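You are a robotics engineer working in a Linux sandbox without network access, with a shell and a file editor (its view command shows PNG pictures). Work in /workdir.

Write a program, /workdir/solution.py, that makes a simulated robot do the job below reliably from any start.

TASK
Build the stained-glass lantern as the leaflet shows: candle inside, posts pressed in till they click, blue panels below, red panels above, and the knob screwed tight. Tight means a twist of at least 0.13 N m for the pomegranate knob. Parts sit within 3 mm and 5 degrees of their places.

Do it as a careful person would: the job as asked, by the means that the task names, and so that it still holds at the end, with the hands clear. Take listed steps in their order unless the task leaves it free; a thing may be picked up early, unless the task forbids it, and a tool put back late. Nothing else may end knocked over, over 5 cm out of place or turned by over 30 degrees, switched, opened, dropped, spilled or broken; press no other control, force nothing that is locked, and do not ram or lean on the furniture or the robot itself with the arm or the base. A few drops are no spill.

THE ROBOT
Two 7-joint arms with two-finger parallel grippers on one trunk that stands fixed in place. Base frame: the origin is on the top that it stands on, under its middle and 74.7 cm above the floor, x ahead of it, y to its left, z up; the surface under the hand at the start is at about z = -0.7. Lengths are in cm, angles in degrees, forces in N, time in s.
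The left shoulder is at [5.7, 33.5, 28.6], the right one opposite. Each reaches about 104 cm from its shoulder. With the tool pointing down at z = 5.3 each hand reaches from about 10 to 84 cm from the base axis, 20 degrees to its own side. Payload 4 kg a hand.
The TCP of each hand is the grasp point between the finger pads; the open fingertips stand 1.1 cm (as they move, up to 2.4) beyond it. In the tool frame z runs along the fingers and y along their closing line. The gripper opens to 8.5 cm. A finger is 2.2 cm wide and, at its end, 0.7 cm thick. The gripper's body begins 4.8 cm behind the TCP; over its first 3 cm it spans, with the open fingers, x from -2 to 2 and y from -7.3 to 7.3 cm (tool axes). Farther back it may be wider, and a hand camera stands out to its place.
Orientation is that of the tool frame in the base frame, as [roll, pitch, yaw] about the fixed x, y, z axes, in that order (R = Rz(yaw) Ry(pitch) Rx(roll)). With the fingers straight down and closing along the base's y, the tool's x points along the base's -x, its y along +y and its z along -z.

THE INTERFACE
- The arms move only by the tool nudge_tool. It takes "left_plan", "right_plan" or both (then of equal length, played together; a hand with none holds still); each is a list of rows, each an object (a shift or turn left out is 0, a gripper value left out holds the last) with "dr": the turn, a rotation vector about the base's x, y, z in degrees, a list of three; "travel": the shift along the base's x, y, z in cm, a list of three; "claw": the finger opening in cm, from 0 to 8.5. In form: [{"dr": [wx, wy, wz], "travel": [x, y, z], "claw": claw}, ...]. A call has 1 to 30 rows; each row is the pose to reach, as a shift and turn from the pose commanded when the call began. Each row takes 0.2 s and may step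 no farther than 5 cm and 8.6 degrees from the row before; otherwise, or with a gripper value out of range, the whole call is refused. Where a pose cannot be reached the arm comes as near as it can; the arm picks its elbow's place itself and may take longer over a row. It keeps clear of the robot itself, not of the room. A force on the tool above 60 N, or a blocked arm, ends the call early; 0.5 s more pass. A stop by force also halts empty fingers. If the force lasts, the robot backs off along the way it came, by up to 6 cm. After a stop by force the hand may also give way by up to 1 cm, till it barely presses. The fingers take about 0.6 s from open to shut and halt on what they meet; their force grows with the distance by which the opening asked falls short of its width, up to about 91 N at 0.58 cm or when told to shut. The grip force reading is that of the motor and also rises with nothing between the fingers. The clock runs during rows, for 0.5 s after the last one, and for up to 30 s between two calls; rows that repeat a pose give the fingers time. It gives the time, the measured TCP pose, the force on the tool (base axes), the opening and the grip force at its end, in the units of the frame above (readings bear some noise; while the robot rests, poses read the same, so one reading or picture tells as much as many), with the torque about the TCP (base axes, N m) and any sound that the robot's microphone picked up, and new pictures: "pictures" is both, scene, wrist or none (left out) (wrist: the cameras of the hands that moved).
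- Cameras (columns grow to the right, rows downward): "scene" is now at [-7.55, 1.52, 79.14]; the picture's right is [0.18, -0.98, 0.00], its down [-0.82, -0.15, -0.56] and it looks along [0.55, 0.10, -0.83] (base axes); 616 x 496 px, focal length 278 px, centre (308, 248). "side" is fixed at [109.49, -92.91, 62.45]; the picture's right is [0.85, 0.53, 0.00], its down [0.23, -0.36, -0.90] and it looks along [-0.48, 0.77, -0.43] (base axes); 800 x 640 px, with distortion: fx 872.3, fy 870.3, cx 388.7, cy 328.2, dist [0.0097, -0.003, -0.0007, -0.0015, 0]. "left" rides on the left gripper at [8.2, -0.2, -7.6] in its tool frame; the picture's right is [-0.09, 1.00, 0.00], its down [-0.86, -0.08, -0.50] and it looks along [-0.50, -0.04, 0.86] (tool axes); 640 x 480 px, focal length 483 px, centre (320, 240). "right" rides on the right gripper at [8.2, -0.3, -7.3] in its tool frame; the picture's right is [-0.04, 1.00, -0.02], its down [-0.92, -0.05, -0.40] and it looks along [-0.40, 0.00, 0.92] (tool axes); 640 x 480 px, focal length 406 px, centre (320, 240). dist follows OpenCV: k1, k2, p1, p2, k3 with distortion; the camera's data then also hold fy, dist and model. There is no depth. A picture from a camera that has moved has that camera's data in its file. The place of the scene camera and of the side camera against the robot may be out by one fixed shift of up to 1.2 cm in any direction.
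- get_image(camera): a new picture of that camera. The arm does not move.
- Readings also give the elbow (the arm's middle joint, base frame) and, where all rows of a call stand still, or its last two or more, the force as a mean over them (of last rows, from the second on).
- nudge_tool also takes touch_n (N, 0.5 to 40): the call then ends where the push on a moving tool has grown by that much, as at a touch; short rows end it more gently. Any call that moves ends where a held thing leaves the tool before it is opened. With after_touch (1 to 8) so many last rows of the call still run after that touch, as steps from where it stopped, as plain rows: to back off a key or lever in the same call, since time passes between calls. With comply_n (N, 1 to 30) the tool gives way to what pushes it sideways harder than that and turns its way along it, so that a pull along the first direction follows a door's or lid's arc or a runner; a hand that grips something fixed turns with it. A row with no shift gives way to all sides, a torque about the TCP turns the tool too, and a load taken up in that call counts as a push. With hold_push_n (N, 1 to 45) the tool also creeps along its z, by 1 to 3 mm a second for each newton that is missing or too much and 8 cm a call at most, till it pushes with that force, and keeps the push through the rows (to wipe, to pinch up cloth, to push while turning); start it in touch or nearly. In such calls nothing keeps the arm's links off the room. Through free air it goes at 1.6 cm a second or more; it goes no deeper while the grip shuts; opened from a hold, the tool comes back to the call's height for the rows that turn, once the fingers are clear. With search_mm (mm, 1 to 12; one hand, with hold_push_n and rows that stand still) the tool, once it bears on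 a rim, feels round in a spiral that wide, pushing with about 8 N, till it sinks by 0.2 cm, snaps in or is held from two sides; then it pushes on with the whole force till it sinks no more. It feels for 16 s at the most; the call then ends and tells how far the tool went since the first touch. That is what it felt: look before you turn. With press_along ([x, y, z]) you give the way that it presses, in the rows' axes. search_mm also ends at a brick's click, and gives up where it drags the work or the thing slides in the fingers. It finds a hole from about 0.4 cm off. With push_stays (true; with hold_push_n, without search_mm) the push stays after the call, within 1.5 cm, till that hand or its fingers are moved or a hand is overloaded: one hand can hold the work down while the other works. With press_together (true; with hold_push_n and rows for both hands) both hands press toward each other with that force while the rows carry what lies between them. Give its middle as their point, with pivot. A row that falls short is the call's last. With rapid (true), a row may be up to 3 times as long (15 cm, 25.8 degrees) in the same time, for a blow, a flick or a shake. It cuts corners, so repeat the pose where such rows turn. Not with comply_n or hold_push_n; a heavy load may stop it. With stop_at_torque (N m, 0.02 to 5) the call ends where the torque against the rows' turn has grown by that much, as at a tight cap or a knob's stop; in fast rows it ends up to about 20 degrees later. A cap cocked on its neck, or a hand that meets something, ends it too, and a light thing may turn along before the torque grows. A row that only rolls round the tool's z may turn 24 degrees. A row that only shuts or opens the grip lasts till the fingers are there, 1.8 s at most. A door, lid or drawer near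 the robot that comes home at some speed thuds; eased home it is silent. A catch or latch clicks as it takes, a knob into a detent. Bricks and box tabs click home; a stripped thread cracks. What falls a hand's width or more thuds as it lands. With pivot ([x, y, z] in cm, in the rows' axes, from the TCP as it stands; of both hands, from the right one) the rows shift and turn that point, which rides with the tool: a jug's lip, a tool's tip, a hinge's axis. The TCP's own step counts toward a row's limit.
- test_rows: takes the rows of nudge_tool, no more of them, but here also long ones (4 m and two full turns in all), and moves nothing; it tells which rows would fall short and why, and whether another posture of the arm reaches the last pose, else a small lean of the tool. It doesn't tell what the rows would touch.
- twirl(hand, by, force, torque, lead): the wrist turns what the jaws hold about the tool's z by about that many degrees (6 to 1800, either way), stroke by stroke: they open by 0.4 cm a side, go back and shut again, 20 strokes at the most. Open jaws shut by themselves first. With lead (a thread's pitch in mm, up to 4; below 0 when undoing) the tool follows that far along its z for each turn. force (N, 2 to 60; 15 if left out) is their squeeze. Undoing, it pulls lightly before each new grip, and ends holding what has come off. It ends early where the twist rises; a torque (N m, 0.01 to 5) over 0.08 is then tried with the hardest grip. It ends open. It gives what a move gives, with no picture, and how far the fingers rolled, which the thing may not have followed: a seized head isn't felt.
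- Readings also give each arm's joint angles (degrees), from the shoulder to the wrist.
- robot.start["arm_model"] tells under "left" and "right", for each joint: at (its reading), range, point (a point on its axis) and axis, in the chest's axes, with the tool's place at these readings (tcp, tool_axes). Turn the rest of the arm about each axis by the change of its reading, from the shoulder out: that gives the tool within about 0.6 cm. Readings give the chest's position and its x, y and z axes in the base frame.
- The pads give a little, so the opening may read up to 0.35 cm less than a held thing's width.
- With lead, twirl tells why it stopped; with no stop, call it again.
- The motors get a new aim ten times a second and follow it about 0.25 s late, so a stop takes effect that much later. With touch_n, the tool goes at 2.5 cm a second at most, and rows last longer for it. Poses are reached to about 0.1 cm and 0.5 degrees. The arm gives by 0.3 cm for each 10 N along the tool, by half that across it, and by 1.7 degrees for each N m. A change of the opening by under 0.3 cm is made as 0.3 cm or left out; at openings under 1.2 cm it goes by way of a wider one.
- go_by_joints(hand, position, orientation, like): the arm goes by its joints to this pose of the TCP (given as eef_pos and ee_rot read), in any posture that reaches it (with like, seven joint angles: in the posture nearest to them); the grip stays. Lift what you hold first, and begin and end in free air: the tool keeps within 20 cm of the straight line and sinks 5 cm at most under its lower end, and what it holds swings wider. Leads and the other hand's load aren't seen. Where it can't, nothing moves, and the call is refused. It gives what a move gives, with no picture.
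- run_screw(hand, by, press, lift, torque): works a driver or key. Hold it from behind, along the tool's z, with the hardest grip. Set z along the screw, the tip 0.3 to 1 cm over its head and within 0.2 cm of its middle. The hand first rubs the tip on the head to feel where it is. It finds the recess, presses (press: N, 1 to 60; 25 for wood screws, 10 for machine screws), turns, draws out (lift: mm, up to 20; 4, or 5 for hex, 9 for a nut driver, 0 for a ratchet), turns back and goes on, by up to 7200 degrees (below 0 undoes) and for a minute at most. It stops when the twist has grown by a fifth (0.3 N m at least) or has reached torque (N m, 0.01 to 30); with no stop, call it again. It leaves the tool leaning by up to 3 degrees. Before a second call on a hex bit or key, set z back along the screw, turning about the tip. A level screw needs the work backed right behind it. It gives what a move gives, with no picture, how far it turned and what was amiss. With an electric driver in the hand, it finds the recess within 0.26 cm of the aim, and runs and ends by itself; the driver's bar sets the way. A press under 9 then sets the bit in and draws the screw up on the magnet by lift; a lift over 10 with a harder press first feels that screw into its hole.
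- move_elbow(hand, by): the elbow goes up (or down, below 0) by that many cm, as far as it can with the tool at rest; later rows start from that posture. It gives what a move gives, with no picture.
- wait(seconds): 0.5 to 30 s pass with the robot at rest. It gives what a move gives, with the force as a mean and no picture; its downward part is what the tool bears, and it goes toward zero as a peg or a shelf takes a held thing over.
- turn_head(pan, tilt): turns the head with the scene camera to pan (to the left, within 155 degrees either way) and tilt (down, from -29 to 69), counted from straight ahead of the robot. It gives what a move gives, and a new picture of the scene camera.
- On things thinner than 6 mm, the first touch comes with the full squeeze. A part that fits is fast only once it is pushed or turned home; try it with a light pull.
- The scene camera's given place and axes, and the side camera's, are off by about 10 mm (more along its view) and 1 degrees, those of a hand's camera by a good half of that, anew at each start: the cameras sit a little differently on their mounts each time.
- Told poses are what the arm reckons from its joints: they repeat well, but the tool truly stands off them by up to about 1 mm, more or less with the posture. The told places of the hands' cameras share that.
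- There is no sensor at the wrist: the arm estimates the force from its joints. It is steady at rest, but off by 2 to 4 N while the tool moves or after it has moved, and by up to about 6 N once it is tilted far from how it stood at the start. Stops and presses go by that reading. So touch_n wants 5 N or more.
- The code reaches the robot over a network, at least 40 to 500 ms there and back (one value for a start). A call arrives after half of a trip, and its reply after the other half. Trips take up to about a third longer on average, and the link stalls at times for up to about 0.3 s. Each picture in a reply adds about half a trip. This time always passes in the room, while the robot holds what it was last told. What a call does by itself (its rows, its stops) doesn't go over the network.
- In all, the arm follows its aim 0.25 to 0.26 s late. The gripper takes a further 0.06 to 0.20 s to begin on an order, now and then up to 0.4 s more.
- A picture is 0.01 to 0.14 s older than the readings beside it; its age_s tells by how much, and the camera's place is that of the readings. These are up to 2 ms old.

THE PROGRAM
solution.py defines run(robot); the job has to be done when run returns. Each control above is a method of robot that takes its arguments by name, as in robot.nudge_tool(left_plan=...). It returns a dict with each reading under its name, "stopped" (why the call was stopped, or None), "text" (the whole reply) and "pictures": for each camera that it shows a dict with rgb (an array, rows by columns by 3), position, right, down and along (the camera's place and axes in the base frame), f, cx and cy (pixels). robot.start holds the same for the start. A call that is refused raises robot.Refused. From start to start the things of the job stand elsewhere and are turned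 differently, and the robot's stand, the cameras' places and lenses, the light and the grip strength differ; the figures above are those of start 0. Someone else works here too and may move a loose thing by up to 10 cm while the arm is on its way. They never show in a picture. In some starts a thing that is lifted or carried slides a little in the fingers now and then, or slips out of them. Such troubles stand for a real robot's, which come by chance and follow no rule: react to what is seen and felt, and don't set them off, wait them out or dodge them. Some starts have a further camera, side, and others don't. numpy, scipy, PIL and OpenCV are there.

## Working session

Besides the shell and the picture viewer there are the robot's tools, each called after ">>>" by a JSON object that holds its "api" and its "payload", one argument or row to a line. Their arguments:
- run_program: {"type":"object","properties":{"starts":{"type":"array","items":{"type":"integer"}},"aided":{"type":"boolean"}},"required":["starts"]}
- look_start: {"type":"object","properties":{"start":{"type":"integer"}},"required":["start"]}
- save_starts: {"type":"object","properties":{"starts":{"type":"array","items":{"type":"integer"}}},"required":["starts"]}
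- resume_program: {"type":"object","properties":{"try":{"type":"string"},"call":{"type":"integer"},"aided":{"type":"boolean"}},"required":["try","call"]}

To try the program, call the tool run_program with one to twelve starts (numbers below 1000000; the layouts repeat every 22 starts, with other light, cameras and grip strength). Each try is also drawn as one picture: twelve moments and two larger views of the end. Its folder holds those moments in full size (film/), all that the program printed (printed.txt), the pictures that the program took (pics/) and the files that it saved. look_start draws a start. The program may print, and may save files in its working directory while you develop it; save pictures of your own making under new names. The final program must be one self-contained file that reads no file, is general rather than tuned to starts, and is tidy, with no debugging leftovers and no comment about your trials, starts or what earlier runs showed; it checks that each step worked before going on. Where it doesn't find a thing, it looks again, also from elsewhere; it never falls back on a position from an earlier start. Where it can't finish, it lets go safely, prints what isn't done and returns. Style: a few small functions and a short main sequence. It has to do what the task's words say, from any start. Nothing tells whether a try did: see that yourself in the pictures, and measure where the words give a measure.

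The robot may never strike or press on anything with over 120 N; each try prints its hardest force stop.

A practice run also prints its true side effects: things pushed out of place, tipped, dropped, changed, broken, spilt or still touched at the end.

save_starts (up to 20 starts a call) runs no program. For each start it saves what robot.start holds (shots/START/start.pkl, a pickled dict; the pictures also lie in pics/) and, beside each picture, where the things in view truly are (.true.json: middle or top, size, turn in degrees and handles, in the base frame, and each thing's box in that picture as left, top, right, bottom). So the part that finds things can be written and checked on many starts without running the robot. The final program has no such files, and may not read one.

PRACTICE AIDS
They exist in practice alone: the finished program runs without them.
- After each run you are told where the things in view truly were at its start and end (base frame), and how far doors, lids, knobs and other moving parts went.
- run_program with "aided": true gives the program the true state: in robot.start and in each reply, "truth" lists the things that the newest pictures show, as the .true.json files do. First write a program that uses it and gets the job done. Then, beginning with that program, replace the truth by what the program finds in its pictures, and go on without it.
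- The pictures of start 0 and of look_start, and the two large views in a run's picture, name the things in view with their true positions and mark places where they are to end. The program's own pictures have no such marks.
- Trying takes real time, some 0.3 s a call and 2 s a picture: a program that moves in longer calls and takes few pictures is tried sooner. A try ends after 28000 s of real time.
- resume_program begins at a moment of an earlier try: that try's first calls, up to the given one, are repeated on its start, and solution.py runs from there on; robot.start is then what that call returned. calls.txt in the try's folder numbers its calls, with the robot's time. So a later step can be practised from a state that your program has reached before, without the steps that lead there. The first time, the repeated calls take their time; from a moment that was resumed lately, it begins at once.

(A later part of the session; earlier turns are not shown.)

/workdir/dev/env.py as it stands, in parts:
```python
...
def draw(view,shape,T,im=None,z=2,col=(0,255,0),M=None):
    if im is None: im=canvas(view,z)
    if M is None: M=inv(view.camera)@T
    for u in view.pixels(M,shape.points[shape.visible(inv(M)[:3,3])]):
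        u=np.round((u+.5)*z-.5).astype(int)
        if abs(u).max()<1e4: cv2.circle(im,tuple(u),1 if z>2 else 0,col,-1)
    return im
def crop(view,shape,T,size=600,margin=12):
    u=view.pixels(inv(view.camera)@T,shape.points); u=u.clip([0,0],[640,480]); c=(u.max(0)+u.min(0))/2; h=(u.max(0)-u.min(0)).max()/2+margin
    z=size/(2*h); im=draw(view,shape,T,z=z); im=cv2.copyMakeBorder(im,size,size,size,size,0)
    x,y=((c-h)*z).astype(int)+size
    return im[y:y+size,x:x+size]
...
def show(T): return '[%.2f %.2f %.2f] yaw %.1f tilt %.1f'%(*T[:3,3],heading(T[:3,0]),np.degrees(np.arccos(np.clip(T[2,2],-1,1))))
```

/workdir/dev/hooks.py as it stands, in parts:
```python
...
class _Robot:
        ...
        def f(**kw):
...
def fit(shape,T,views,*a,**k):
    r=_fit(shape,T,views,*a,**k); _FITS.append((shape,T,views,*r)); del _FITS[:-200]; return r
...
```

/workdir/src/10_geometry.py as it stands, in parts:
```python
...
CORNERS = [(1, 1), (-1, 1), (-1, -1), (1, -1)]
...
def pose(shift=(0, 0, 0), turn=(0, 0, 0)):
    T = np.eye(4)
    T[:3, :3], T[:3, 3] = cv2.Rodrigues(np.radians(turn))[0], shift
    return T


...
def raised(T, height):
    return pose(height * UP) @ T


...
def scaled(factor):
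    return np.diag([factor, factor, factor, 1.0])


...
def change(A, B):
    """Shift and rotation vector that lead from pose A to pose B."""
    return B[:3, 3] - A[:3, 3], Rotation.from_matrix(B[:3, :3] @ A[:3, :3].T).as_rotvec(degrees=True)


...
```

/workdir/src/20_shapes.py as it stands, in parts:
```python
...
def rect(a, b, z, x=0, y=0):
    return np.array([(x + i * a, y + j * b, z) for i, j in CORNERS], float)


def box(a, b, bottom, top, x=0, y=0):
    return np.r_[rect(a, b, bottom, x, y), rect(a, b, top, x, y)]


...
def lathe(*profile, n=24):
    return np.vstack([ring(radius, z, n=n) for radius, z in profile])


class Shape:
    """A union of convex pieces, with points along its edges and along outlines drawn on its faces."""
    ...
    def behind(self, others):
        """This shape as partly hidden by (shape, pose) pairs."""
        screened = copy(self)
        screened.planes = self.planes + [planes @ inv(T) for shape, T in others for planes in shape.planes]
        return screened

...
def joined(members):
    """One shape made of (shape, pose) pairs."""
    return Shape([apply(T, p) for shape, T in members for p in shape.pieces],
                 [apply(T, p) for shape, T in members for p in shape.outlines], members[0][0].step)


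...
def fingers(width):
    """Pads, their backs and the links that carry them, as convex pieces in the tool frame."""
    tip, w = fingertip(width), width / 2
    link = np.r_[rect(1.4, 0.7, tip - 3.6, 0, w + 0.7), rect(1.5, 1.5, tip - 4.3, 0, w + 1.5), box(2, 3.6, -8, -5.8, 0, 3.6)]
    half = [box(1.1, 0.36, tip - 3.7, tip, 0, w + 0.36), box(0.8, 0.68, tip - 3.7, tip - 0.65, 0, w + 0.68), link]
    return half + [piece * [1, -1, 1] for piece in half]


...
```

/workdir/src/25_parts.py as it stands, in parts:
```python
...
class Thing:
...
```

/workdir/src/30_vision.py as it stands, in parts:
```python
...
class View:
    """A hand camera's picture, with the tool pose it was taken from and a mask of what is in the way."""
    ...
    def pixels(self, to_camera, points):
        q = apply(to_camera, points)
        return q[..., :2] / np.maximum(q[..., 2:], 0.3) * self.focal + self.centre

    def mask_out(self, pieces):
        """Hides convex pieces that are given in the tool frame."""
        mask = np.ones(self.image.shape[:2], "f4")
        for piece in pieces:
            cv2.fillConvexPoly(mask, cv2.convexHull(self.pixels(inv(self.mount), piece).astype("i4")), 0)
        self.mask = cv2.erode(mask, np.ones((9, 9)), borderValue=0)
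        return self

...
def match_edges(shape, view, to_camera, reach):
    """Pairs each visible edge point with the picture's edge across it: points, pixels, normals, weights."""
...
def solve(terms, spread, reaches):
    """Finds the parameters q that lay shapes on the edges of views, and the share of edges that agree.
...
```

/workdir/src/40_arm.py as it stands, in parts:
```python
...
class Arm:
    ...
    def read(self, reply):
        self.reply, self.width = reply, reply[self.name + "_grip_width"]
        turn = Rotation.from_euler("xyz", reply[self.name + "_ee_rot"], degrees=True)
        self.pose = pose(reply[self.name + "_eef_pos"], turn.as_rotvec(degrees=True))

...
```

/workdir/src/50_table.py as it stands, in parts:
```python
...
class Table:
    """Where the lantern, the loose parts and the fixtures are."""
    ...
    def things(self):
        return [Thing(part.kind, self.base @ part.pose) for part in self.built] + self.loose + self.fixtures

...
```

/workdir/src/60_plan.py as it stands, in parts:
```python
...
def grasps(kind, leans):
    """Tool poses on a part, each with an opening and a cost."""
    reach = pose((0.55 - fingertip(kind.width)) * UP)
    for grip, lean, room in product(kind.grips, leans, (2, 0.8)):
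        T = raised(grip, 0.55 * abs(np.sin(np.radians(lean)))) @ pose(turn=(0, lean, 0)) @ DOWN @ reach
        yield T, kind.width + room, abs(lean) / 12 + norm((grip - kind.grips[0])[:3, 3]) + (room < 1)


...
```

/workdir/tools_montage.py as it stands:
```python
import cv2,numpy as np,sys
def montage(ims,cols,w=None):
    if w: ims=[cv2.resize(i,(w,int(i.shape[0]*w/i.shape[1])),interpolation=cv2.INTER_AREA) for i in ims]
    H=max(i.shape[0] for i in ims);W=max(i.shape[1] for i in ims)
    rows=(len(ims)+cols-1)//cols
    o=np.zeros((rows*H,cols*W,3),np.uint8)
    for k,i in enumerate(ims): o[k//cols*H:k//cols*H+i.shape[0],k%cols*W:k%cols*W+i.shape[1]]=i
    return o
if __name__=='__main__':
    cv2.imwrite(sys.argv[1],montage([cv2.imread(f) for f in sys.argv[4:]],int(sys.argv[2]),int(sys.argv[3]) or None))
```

View /workdir/start0/pics/000_scene.png

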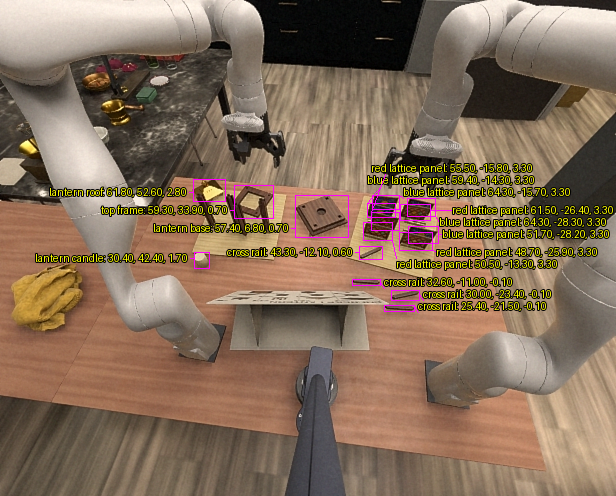

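View /workdir/start0/pics/000_side.png

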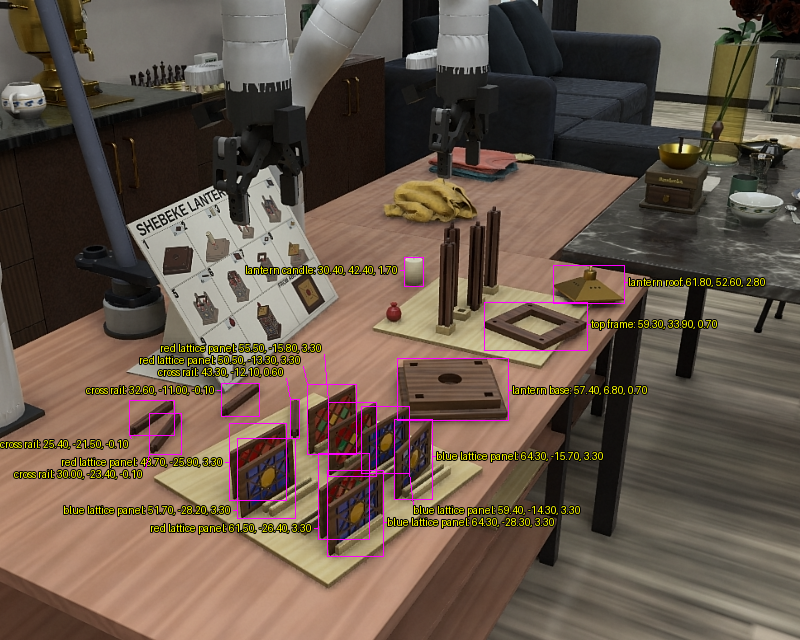

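>>> {"api": "run_program", "payload": {
  "starts": [24],
  "aided": true
}}

```text
start 24: the program ran to its end; ended at 224 s after 106 calls; force stops 0; side effects: lantern post3 is still touched; picture: runs/010_start24/film.png
truly, at the start (base frame, cm): lantern base middle [53.4, 2.0, 1.4], turned -73.0 degrees; lantern candle middle [35.1, 21.0, 3.2], turned 172.0 degrees; blue lattice panel middle [57.1, -32.3, 4.0], turned -87.0 degrees; red lattice panel middle [56.9, -18.4, 4.0], turned 79.0 degrees; cross rail middle [40.3, -38.3, 1.3], turned 104.0 degrees; blue lattice panel middle [65.6, -29.7, 4.0], turned 83.0 degrees; red lattice panel middle [61.9, -18.0, 4.0], turned -106.0 degrees; cross rail middle [40.2, -33.2, 1.3], turned 118.0 degrees; blue lattice panel middle [46.7, -18.1, 4.0], turned -86.0 degrees; red lattice panel middle [50.9, -18.3, 4.0], turned 96.0 degrees; cross rail middle [34.6, -21.5, 0.9], turned 47.0 degrees; blue lattice panel middle [54.5, -29.9, 4.0], turned 88.0 degrees; red lattice panel middle [46.2, -29.2, 4.0], turned -95.0 degrees; cross rail middle [22.8, -32.4, 0.5], turned 175.0 degrees; top frame middle [56.0, 24.6, 1.3], turned -164.0 degrees; lantern roof middle [55.9, 39.7, 3.8], turned 79.0 degrees
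truly, at the end (base frame, cm): lantern base middle [53.4, 2.0, 1.4], turned -73.0 degrees; lantern candle middle [53.5, 2.0, 3.7], turned 160.0 degrees; blue lattice panel middle [57.1, -32.3, 4.0], turned -87.0 degrees; red lattice panel middle [56.9, -18.4, 4.0], turned 79.0 degrees; cross rail middle [40.3, -38.3, 1.3], turned 104.0 degrees; blue lattice panel middle [65.6, -29.7, 4.0], turned 83.0 degrees; red lattice panel middle [61.9, -18.0, 4.0], turned -106.0 degrees; cross rail middle [40.2, -33.2, 1.3], turned 118.0 degrees; blue lattice panel middle [46.7, -18.1, 4.0], turned -86.0 degrees; red lattice panel middle [50.9, -18.3, 4.0], turned 96.0 degrees; cross rail middle [34.6, -21.5, 0.9], turned 47.0 degrees; blue lattice panel middle [54.5, -29.9, 4.0], turned 88.0 degrees; red lattice panel middle [46.2, -29.2, 4.0], turned -95.0 degrees; cross rail middle [22.8, -32.4, 0.5], turned 175.0 degrees; top frame middle [56.0, 24.6, 1.3], turned -164.0 degrees; lantern roof middle [55.9, 39.7, 3.8], turned 79.0 degrees
Not done: the post would not go in
calls 106 wall 273
```

```bash
cd /workdir/runs/010_start24 && ls && cat log.txt
```

```text
calls.txt
film
film.png
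log.txt
o072_inspect.jpg
o074_inspect.jpg
o080_sight.jpg
o087_inspect.jpg
o089_inspect.jpg
o095_sight.jpg
o099_sight.jpg
o103_sight.jpg
pics
printed.txt
s070.pkl
s085.pkl
solution.py
v006.jpg
v006.pkl
v008.jpg
v008.pkl
v010.jpg
v010.pkl
v012.jpg
v012.pkl
v014.jpg
v014.pkl
v016.jpg
v016.pkl
v018.jpg
v018.pkl
v020.jpg
v020.pkl
v022.jpg
v022.pkl
v024.jpg
v024.pkl
v026.jpg
v026.pkl
v028.jpg
v028.pkl
v030.jpg
v030.pkl
v032.jpg
v032.pkl
v034.jpg
v034.pkl
v036.jpg
v036.pkl
v039.jpg
v039.pkl
v041.jpg
v041.pkl
v043.jpg
v043.pkl
v045.jpg
v045.pkl
v047.jpg
v047.pkl
v049.jpg
v049.pkl
v051.jpg
v051.pkl
v053.jpg
v053.pkl
v055.jpg
v055.pkl
v057.jpg
v057.pkl
v059.jpg
v059.pkl
v061.jpg
v061.pkl
v063.jpg
v063.pkl
v065.jpg
v065.pkl
v067.jpg
v067.pkl
v069.jpg
v069.pkl
v072.jpg
v072.pkl
v074.jpg
v074.pkl
v080.jpg
v080.pkl
v085.jpg
v085.pkl
v087.jpg
v087.pkl
v089.jpg
v089.pkl
v095.jpg
v095.pkl
v099.jpg
v099.pkl
v103.jpg
v103.pkl
 70  144 stock 20 3 base [53.37 2.16 0.05] y17.3 t0.0 size 1.001
 70  144 INSTALL candle
 74  165   fit inspect 0.45 d[-0.04  0.08  0.  ] r[-0.   0.  -0.2] [0.45 0.45 0.45]
 76  169     l  {'touch_n': 7} [35.03, 21.14, 5.73] F [0.4, 0.8, 0.8] w 5.44 0.0 left joints allow a turn about the tool's z of: [240.0, -260.0]
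 77  171     l  {} [35.04, 21.13, 5.75] F [0.3, 0.9, 0.8] w 3.4 16.2 left joints allow a turn about the tool's z of: [240.0, -260.0]
 78  175   plan left grasp [0.00 0.00 5.02] y180.0 t0.0 open 5.4 from [35.05 21.13 0.78] y148.2 t0.0 to [53.37 2.16 1.85] y137.3 t0.0
 80  179   fit sight 0.33 d[ 0.01 -0.    0.  ] r[ 0.  0. -0.] 
 80  179   fit sight 0.84 d[ 0.09 -0.04 -0.  ] r[-0.  -0.  -0.1] [0.84 0.84 0.84]
 82  183     l  {'touch_n': 6} [53.46, 2.19, 6.33] F [-0.3, -0.3, 2.4] w 3.4 15.2 left joints allow a turn about the tool's z of: [210.0, -220.0] / stopped in row 12 (left hand): the force on the tool changed by as much as was asked; the commanded pose now lies on the row's line, as far along as the tool got
 83  185     l  {} [53.45, 2.09, 6.31] F [-0.7, 0.3, 0.6] w 5.4 0.0 left joints allow a turn about the tool's z of: [210.0, -220.0]
 85  186 INSTALL post
 89  192   fit inspect 0.65 d[-0.03  0.01  0.01] r[-0.1 -0.4 -0.5] [0.65 0.64 0.64]
 91  195     l  {'touch_n': 7} [42.11, 38.93, 16.22] F [0.9, -1.2, 1.1] w 3.93 0.1 left joints allow a turn about the tool's z of: [250.0, -240.0]
 92  197     l  {} [42.12, 38.93, 16.23] F [1.1, -1.3, 1.2] w 1.89 54.1 left joints allow a turn about the tool's z of: [250.0, -240.0]
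 93  199   plan left grasp [0.32 0.00 15.35] y180.0 t10.0 open 3.9 from [42.57 39.11 0.85] y-167.9 t0.4 to [59.63 -1.10 1.60] y107.3 t0.0
 95  206   fit sight 0.39 d[0. 0. 0.] r[-0.  0. -0.] 
 95  206   fit sight 0.73 d[ 0.02 -0.   -0.  ] r[ 0. -0. -0.] [0.73 0.73 0.73]
 97  249     l  {'touch_n': 6} [59.5, -0.78, 18.63] F [-0.2, -0.5, 1.1] w 1.89 53.7 left joints allow a turn about the tool's z of: [160.0, -240.0] / stopped in row 5 (left hand): the force on the tool changed by as much as was asked; the commanded pose now lies on the row's line, as far along as the tool got
 99  253   fit sight 0.38 d[0. 0. 0.] r[-0. -0. -0.] 
 99  253   fit sight 0.73 d[-0.01  0.   -0.  ] r[ 0. -0. -0.] [0.73 0.73 0.73]
101  260     l  {'touch_n': 6} [59.54, -0.71, 17.47] F [0.4, 1.1, 1.6] w 1.89 53.4 left joints allow a turn about the tool's z of: [160.0, -240.0] / stopped in row 11 (left hand): the force on the tool changed by as much as was asked; the commanded pose now lies on the row's line, as far along as the tool got
103  263   fit sight 0.40 d[ 0. -0. -0.] r[-0. -0. -0.] 
103  263   fit sight 0.73 d[ 0.01 -0.04 -0.  ] r[ 0.  -0.  -0.2] [0.73 0.73 0.73]
105  271     l  {'touch_n': 6} [59.56, -0.76, 17.44] F [-0.2, 0.3, 0.8] w 1.89 53.8 left joints allow a turn about the tool's z of: [160.0, -240.0] / stopped in row 11 (left hand): the force on the tool changed by as much as was asked; the commanded pose now lies on the row's line, as far along as the tool got
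106  273   TROUBLE in install the post would not go in
```

View /workdir/runs/010_start24/film.png

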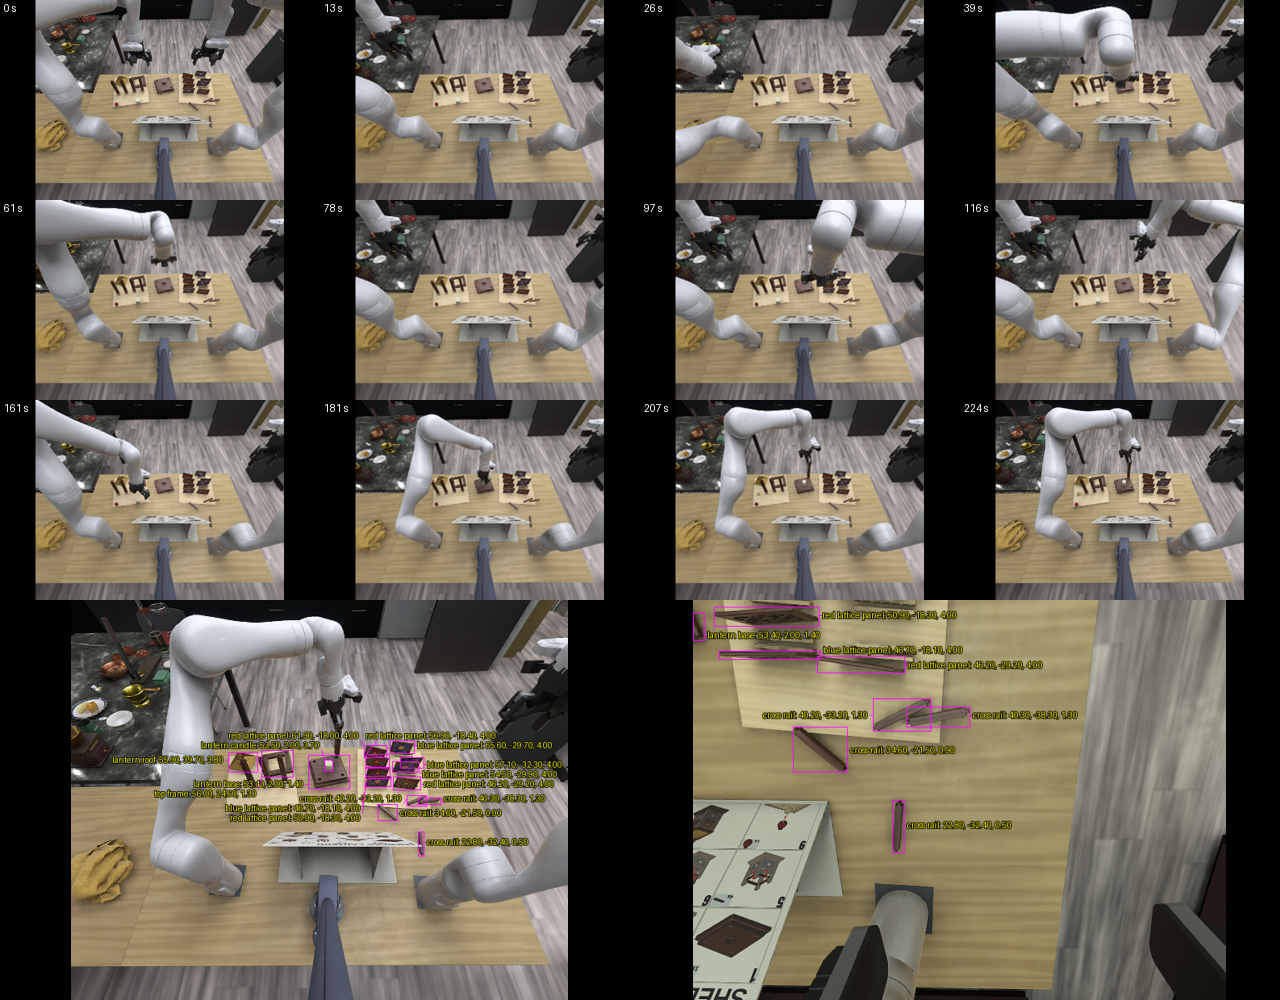

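View /workdir/runs/010_start24/o099_sight.jpg

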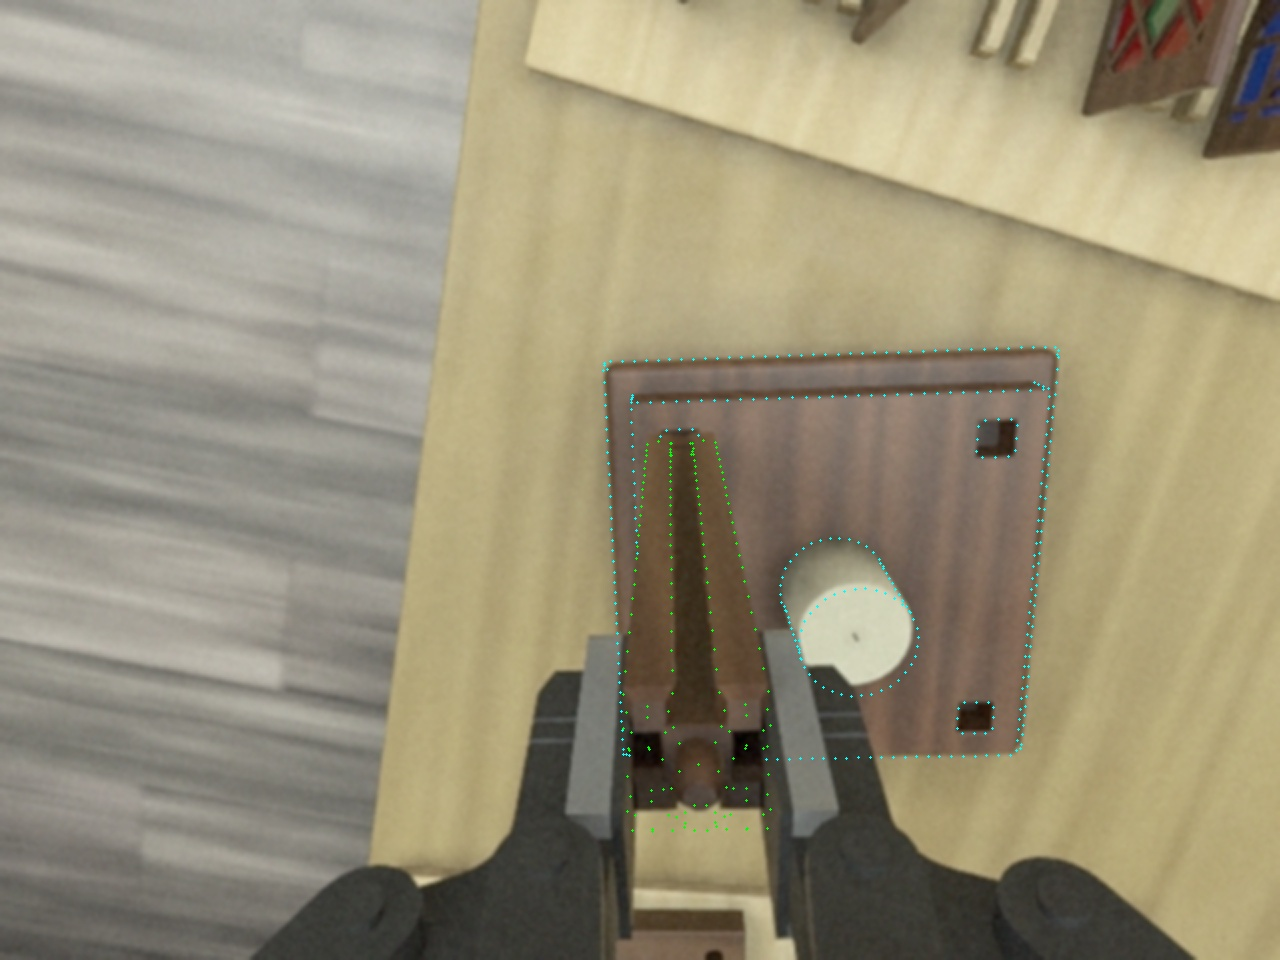

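View /workdir/runs/010_start24/o089_inspect.jpg

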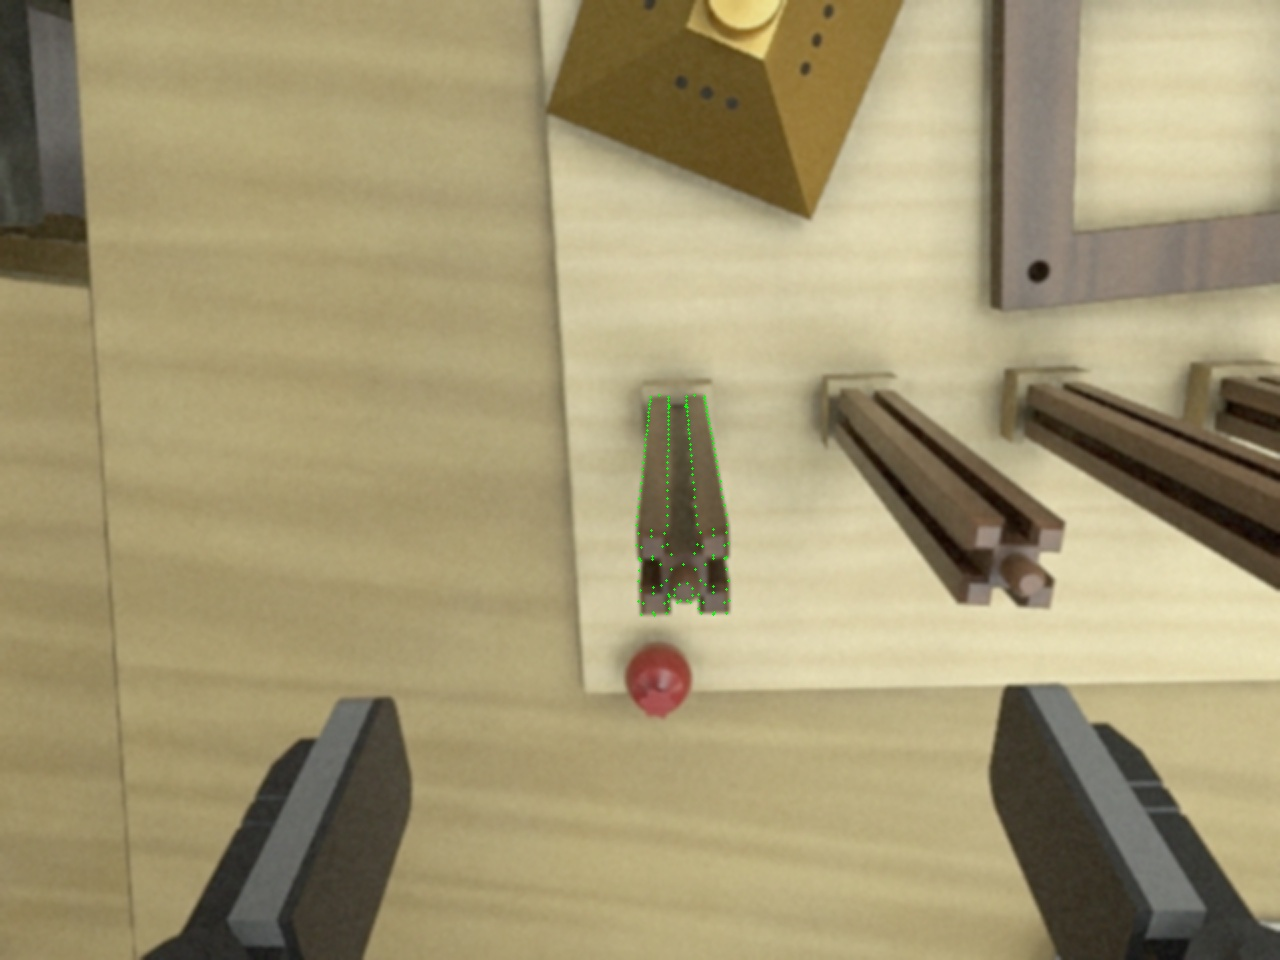

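```bash
cd /workdir/runs/010_start24 && sed -n 88,106p calls.txt | cut -c1-260
```

```text
88 191.9 s nudge_tool
89 192.1 s get_image
90 194.9 s nudge_tool
91 197.9 s nudge_tool
92 199.4 s nudge_tool
93 201.1 s nudge_tool
94 206.8 s nudge_tool
95 206.9 s get_image
96 208.4 s nudge_tool
97 210.1 s nudge_tool
98 211.5 s nudge_tool
99 211.8 s get_image
100 213.2 s nudge_tool
101 216.1 s nudge_tool
102 217.7 s nudge_tool
103 217.9 s get_image
104 219.3 s nudge_tool
105 222.3 s nudge_tool
106 224.0 s nudge_tool
```

```bash
cd /workdir && cat >> dev/env.py <<'EOF'

def load(run,n,masked=True):
    d=pickle.load(open(f'/workdir/runs/{run}/v{n:03d}.pkl','rb')); rgb=cv2.imread(f'/workdir/runs/{run}/v{n:03d}.jpg')[:,:,::-1]
    v=View(dict(rgb=rgb,f=d['focal'],cx=d['centre'][0]+.5,cy=d['centre'][1]+.5),d['tool'],d['mount']); v.truth=d['truth']; v.width=d['width']; v.d=d; v.n=n
    return v.mask_out(fingers(d['width'])) if masked else v
def dshow(A,B): s,t=change(A,B); return 'd%s r%s'%(s.round(3),t.round(2))
def table_of(run,n):
    s=pickle.load(open(f'/workdir/runs/{run}/s{n:03d}.pkl','rb')); t=Table(s['base'],s['size']); t.level=s['level']
    for k in ('built','loose','fixtures'): setattr(t,k,[Thing(t.kinds[n],T) for n,T in s[k]])
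    t.s=s; return t
EOF
cat > dev/t1.py <<'EOF'
exec(open('/workdir/dev/env.py').read())
R='010_start24'; t=table_of(R,85); k=t.kinds['post']
g=[G for G,o,c in grasps(k,[-10,10]) if G[0,3]>0][0]; print(show(g))
ims=[]
for n in (95,99,103):
    v=load(R,n); sh=joined([(k.shape,inv(g))])
    for dz in (0,.3,.6,.9):
        T,s=fit(sh,raised(v.tool,-dz),[v],(.05,.01,.05,.05,.5,.05)); print(n,dz,'%.2f'%s,dshow(np.eye(4),g@inv(v.tool)@T@inv(g)))
    ims.append(crop(v,sh,T))
cv2.imwrite('tmp/a.jpg',np.hstack(ims))
print(v.truth[:2])
EOF
export OMP_NUM_THREADS=1 OPENBLAS_NUM_THREADS=1; python dev/t1.py
```

```text
[0.32 0.00 15.35] yaw 180.0 tilt 170.0
95 0 0.35 d[-0.108  0.004 -0.002] r[ 0.01  0.3  -0.  ]
95 0.3 0.50 d[-0.25  -0.001 -0.37 ] r[-0.    0.51  0.  ]
95 0.6 0.50 d[-0.213  0.004 -0.554] r[ 0.01  0.83 -0.  ]
95 0.9 0.44 d[-0.131  0.005 -0.754] r[ 0.01  1.   -0.  ]
99 0 0.35 d[-0.088  0.002 -0.002] r[0.01 0.24 0.  ]
99 0.3 0.50 d[-0.236  0.    -0.369] r[-0.    0.47  0.  ]
99 0.6 0.50 d[-0.196  0.003 -0.556] r[ 0.    0.78 -0.  ]
99 0.9 0.46 d[-0.049  0.007 -0.755] r[ 0.02  0.74 -0.  ]
103 0 0.37 d[-0.09   0.005 -0.019] r[ 0.02  0.16 -0.  ]
103 0.3 0.52 d[-0.206  0.002 -0.372] r[0.01 0.36 0.  ]
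103 0.6 0.53 d[-0.17   0.006 -0.556] r[ 0.01  0.69 -0.  ]
103 0.9 0.44 d[-0.104  0.003 -0.894] r[ 0.02  0.31 -0.  ]
[{'name': 'lantern base', 'centre': [53.4, 2.0, 1.4], 'size': [14.7, 14.7, 2.8], 'yaw': -73.0, 'tilt': 0, 'foot_top_z': [0.0, 2.8]}, {'name': 'lantern candle', 'centre': [53.5, 2.0, 3.7], 'size': [3.4, 3.4, 4.9], 'yaw': 161.0, 'tilt': 0, 'foot_top_z': [1.3, 6.2]}]
```

View /workdir/tmp/a.jpg

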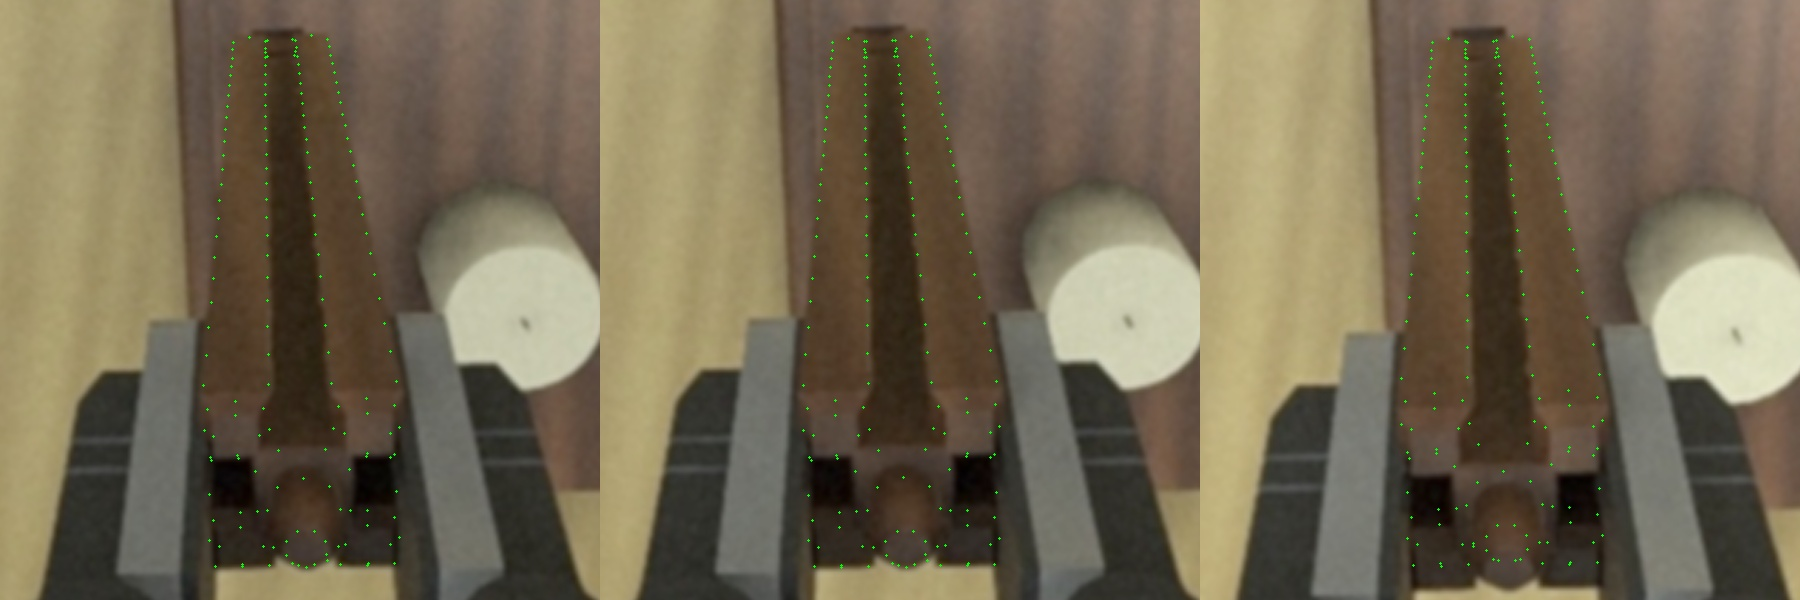

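```bash
cd /workdir && ls runs/010_start24/pics | tail -8 && python -c "
import cv2,glob,numpy as np
fs=sorted(glob.glob('runs/010_start24/pics/*left.png'))
a=cv2.imread(fs[-2])[300:420,290:410]; b=cv2.imread(fs[-4])[225:325,455:555]; c=cv2.imread(fs[-5])
g=lambda im:cv2.resize((255*(im/160.).clip(0,1)**.7).astype('u1'),(700,700),interpolation=cv2.INTER_CUBIC)
cv2.imwrite('tmp/a.jpg',np.hstack([g(a),g(b)]))
"
```

```text
109_left.json
109_left.png
116_left.json
116_left.png
120_left.json
120_left.png
125_left.json
125_left.png
```

View /workdir/tmp/a.jpg

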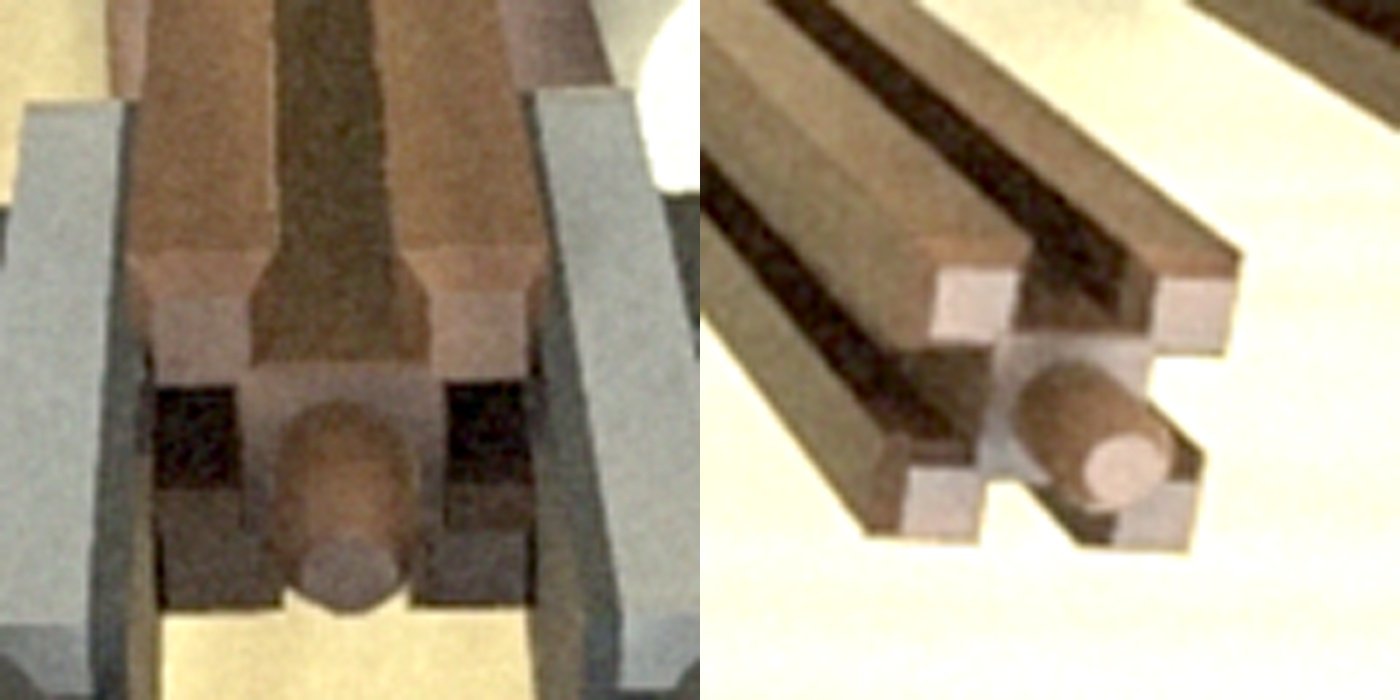

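```bash
cd /workdir && cat > dev/modelfit.py <<'EOF'
exec(open('/workdir/dev/env.py').read())
def bary(shape):
    groups=list(shape.pieces)+list(shape.outlines); V=np.vstack(groups); W=np.zeros((len(shape.points),len(V))); best=np.full(len(shape.points),9.); o=0
    for g in groups:
        i,j=np.triu_indices(len(g),1); a,d=g[i],g[j]-g[i]; L=(d*d).sum(1); ok=L>1e-9; i,j,a,d,L=i[ok],j[ok],a[ok],d[ok],L[ok]
        for k,(p,al) in enumerate(zip(shape.points,shape.along)):
            t=(((p-a)*d).sum(1)/L).clip(0,1); e=norm(a+t[:,None]*d-p,axis=1)+(1-abs(d@al)/np.sqrt(L)); m=e.argmin()
            if e[m]<best[k]-1e-9: best[k]=e[m]; W[k]=0; W[k,o+i[m]]=1-t[m]; W[k,o+j[m]]=t[m]
        o+=len(g)
    return W
def verts(sh): return np.vstack(list(sh[0])+list(sh[1]))
def modelfit(make,p,free,inst,reaches=(5,4,3,2,2,2),step=0.12,prior=0.15):
    """make(**p)->(pieces,outlines); inst: list of dict(T,views,spread,s,others)"""
    p=dict(p)
    for I in inst: I['q']=np.zeros(6)
    for reach in reaches:
        sh=Shape(*make(**p),step=step); W=bary(sh); V0=verts(make(**p)); dV=[(verts(make(**{**p,k:p[k]+1e-3}))-V0)*1e3 for k in free]
        from scipy.spatial import cKDTree; tree=cKDTree(sh.points)
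        J=[];r=[];w=[]; n=len(free)+6*len(inst)
        for a,I in enumerate(inst):
            mv=lambda q:I['T']@pose(q[:3],q[3:])@scaled(I['s'])
            s2=sh.behind([(o,inv(mv(I['q']))@T) for o,T in I.get('others',[])])
            for v in I['views']:
                M=inv(v.camera)@mv(I['q']); pts,px,ac,wt=match_edges(s2,v,M,reach)
                if not len(pts): continue
                idx=tree.query(pts)[1]; f=lambda M,P:((v.pixels(M,P)-px)*ac).sum(1); r0=f(M,pts); Jv=np.zeros((len(pts),n),'f4')
                for k,d in enumerate(dV): Jv[:,k]=(f(M,pts+1e-3*W[idx]@d)-r0)*1e3
                for k in range(6): Jv[:,len(free)+6*a+k]=(f(inv(v.camera)@mv(I['q']+1e-3*np.eye(6)[k]),pts)-r0)*1e3
                J.append(Jv);r.append(r0);w.append(wt)
        J=np.vstack(J).astype(float);r=np.concatenate(r);w=np.concatenate(w); sp=np.r_[[prior]*len(free),np.concatenate([np.array(I['spread'])+1e-5 for I in inst])]
        q=np.r_[[0]*len(free),np.concatenate([I['q'] for I in inst])]; st=np.zeros(n)
        for width in np.geomspace(reach,max(.8,reach/4),8):
            ww=w/(1+((r+J@st)/width)**2)**2; H=J.T*ww@J+np.diag(sp**-2); st=-np.linalg.solve(H,J.T*ww@r+q/sp**2)
        for k,d in zip(free,st): p[k]+=d
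        for a,I in enumerate(inst): I['q']=I['q']+st[len(free)+6*a:][:6]; I['F']=I['T']@pose(I['q'][:3],I['q'][3:])@scaled(I['s'])
        print('score %.3f'%np.mean(w*np.exp(-.5*((r+J@st)/.8)**2)),' '.join('%s=%.3f'%(k,p[k]) for k in free))
    print('sigma',np.sqrt(np.diag(inv(H)))[:len(free)])
    return p,Shape(*make(**p),step=step)
EOF
cat > dev/m_post.py <<'EOF'
exec(open('/workdir/dev/modelfit.py').read())
def make(out,inn,core,top,ch,t0,t1,pr,pr2,pz,pz2,sh):
    lips=[np.r_[box((out-inn)/2,(out-inn)/2,sh,top-ch,i*(out+inn)/2,j*(out+inn)/2),rect((t1-t0)/2,(t1-t0)/2,top,i*(t1+t0)/2,j*(t1+t0)/2)] for i,j in CORNERS]
    return [box(core,core,sh,top),lathe((pr,top-.1),(pr,pz),(pr2,pz2),n=12)]+lips,[]
p=dict(out=.95,inn=.31,core=.46,top=15.4,ch=.4,t0=.43,t1=.83,pr=.35,pr2=.21,pz=15.95,pz2=16.28,sh=1.25)
R='010_start24'; t=table_of(R,85); vs=[load(R,n) for n in (87,89,72,74,85,10,12,14,16,18,20)]
inst=[dict(T=x.pose,views=vs,spread=(.5,.5,0,2,2,5),s=1.0,others=[(y.kind.shape,y.pose) for y in t.things() if y is not x]) for x in t.loose if x.kind.name=='post']
p,sh=modelfit(make,p,['out','inn','core','top','ch','t0','t1','pr','pr2','pz','pz2'],inst,reaches=(3,3,2,2))
for I in inst: print(show(I['F']))
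top=Shape([box(1,1,14,16.4)])
ims=[]
for I,v in [(inst[i],vs[j]) for i in range(4) for j in (0,1)]:
    u=v.pixels(inv(v.camera)@I['F'],[[0,0,15.4]])[0]
    if 50<u[0]<590 and 50<u[1]<430:
        im=draw(v,sh,I['F'],z=6); x,y=(u*6).astype(int); ims.append(im[y-250:y+250,x-250:x+250])
cv2.imwrite('tmp/a.jpg',np.hstack(ims[:4]))
EOF
export OMP_NUM_THREADS=1 OPENBLAS_NUM_THREADS=1; python dev/m_post.py
```

```text
score 0.481 out=0.940 inn=0.266 core=0.465 top=15.507 ch=0.475 t0=0.417 t1=0.808 pr=0.326 pr2=0.182 pz=16.037 pz2=16.314
score 0.494 out=0.941 inn=0.264 core=0.466 top=15.637 ch=0.400 t0=0.402 t1=0.831 pr=0.318 pr2=0.169 pz=16.164 pz2=16.387
score 0.504 out=0.940 inn=0.264 core=0.467 top=15.678 ch=0.327 t0=0.394 t1=0.847 pr=0.321 pr2=0.182 pz=16.272 pz2=16.428
score 0.503 out=0.940 inn=0.264 core=0.468 top=15.689 ch=0.303 t0=0.393 t1=0.849 pr=0.321 pr2=0.191 pz=16.336 pz2=16.468
sigma [0.001 0.001 0.005 0.009 0.018 0.004 0.004 0.006 0.008 0.031 0.024]
[42.60 39.09 0.83] yaw 12.7 tilt 0.1
[44.04 32.62 0.82] yaw 8.0 tilt 0.1
[45.50 26.27 0.81] yaw 12.6 tilt 0.0
[46.90 19.69 0.07] yaw 11.7 tilt 0.2
```

View /workdir/tmp/a.jpg

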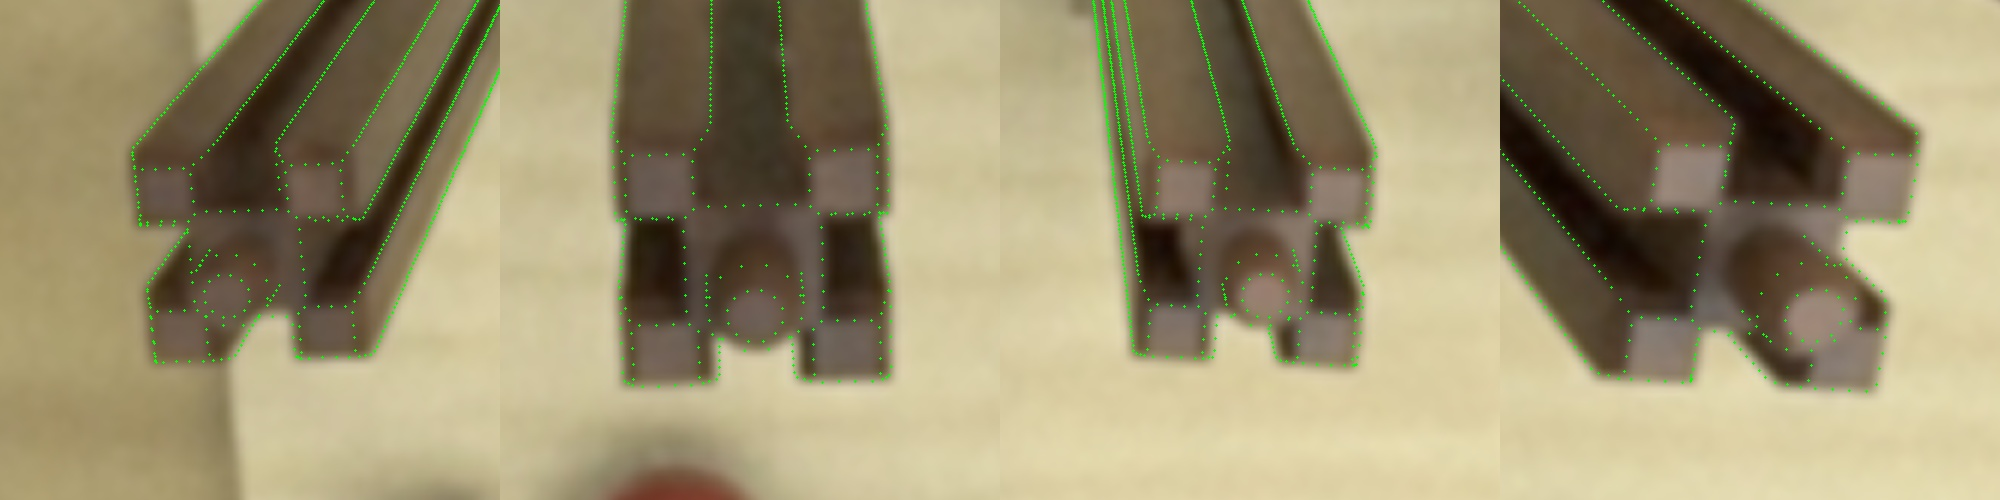

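```bash
cd /workdir && python - <<'EOF'
s=open('dev/m_post.py').read()
s=s.replace("p,sh=modelfit","""for I in inst: I['T'][2,3]=t.level+.72
g=[G for G,o,c in grasps(t.kinds['post'],[-10,10]) if G[0,3]>0][0]
p.update(inn=.28,top=15.6,t0=.4,t1=.84,pr=.32,pr2=.19,pz=16.2,pz2=16.45,ch=.35)
S=Shape(*make(**p),step=.15)
for I in inst: I['T']=fit(S,I['T'],vs,(.5,.5,0,2,2,5))[0]
hv=[load(R,n) for n in (95,99,103)]
inst+=[dict(T=raised(v.tool,-.5)@inv(g),views=[v],spread=(.3,.05,.3,.1,1,.1),s=1.) for v in hv]
p,sh=modelfit""").replace("(3,3,2,2)","(8,5,3,3,2,2,2)")
s=s[:s.index('top=Shape')]+"""
for I in inst[4:]: print(dshow(np.eye(4),g@inv(I['views'][0].tool)@I['F']))
cv2.imwrite('tmp/a.jpg',np.hstack([crop(I['views'][0],sh,I['F'],900)[:,200:700] for I in inst[4:]]))
"""
open('dev/m_post.py','w').write(s)
EOF
export OMP_NUM_THREADS=1 OPENBLAS_NUM_THREADS=1; python dev/m_post.py
```

```text
score 0.471 out=0.942 inn=0.268 core=0.466 top=15.623 ch=0.289 t0=0.390 t1=0.839 pr=0.327 pr2=0.208 pz=16.277 pz2=16.457
score 0.496 out=0.941 inn=0.269 core=0.469 top=15.652 ch=0.247 t0=0.394 t1=0.839 pr=0.336 pr2=0.216 pz=16.289 pz2=16.493
score 0.513 out=0.940 inn=0.267 core=0.470 top=15.655 ch=0.216 t0=0.399 t1=0.834 pr=0.336 pr2=0.213 pz=16.285 pz2=16.494
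score 0.514 out=0.940 inn=0.267 core=0.469 top=15.654 ch=0.200 t0=0.400 t1=0.834 pr=0.339 pr2=0.213 pz=16.281 pz2=16.494
score 0.519 out=0.940 inn=0.267 core=0.469 top=15.645 ch=0.189 t0=0.401 t1=0.831 pr=0.340 pr2=0.212 pz=16.268 pz2=16.484
score 0.519 out=0.940 inn=0.267 core=0.469 top=15.639 ch=0.185 t0=0.401 t1=0.830 pr=0.342 pr2=0.212 pz=16.259 pz2=16.477
score 0.519 out=0.940 inn=0.267 core=0.469 top=15.631 ch=0.186 t0=0.401 t1=0.829 pr=0.342 pr2=0.212 pz=16.251 pz2=16.469
sigma [0.001 0.001 0.004 0.008 0.011 0.003 0.004 0.005 0.005 0.02  0.013]
[42.61 39.09 0.77] yaw 12.7 tilt 0.3
[43.96 32.44 0.77] yaw 10.7 tilt 0.3
[45.51 26.30 0.77] yaw 12.6 tilt 0.2
[46.91 19.71 0.77] yaw 12.3 tilt 0.3
[59.66 -1.36 4.06] yaw 107.3 tilt 0.5
[59.70 -1.34 4.05] yaw 107.3 tilt 0.5
[59.59 -1.18 3.97] yaw 107.3 tilt 0.2
d[-0.37  -0.002 -0.424] r[-0.01  0.61 -0.01]
d[-0.36   0.012 -0.434] r[ 0.04  0.61 -0.  ]
d[-0.219  0.014 -0.411] r[ 0.05  0.03 -0.01]
```

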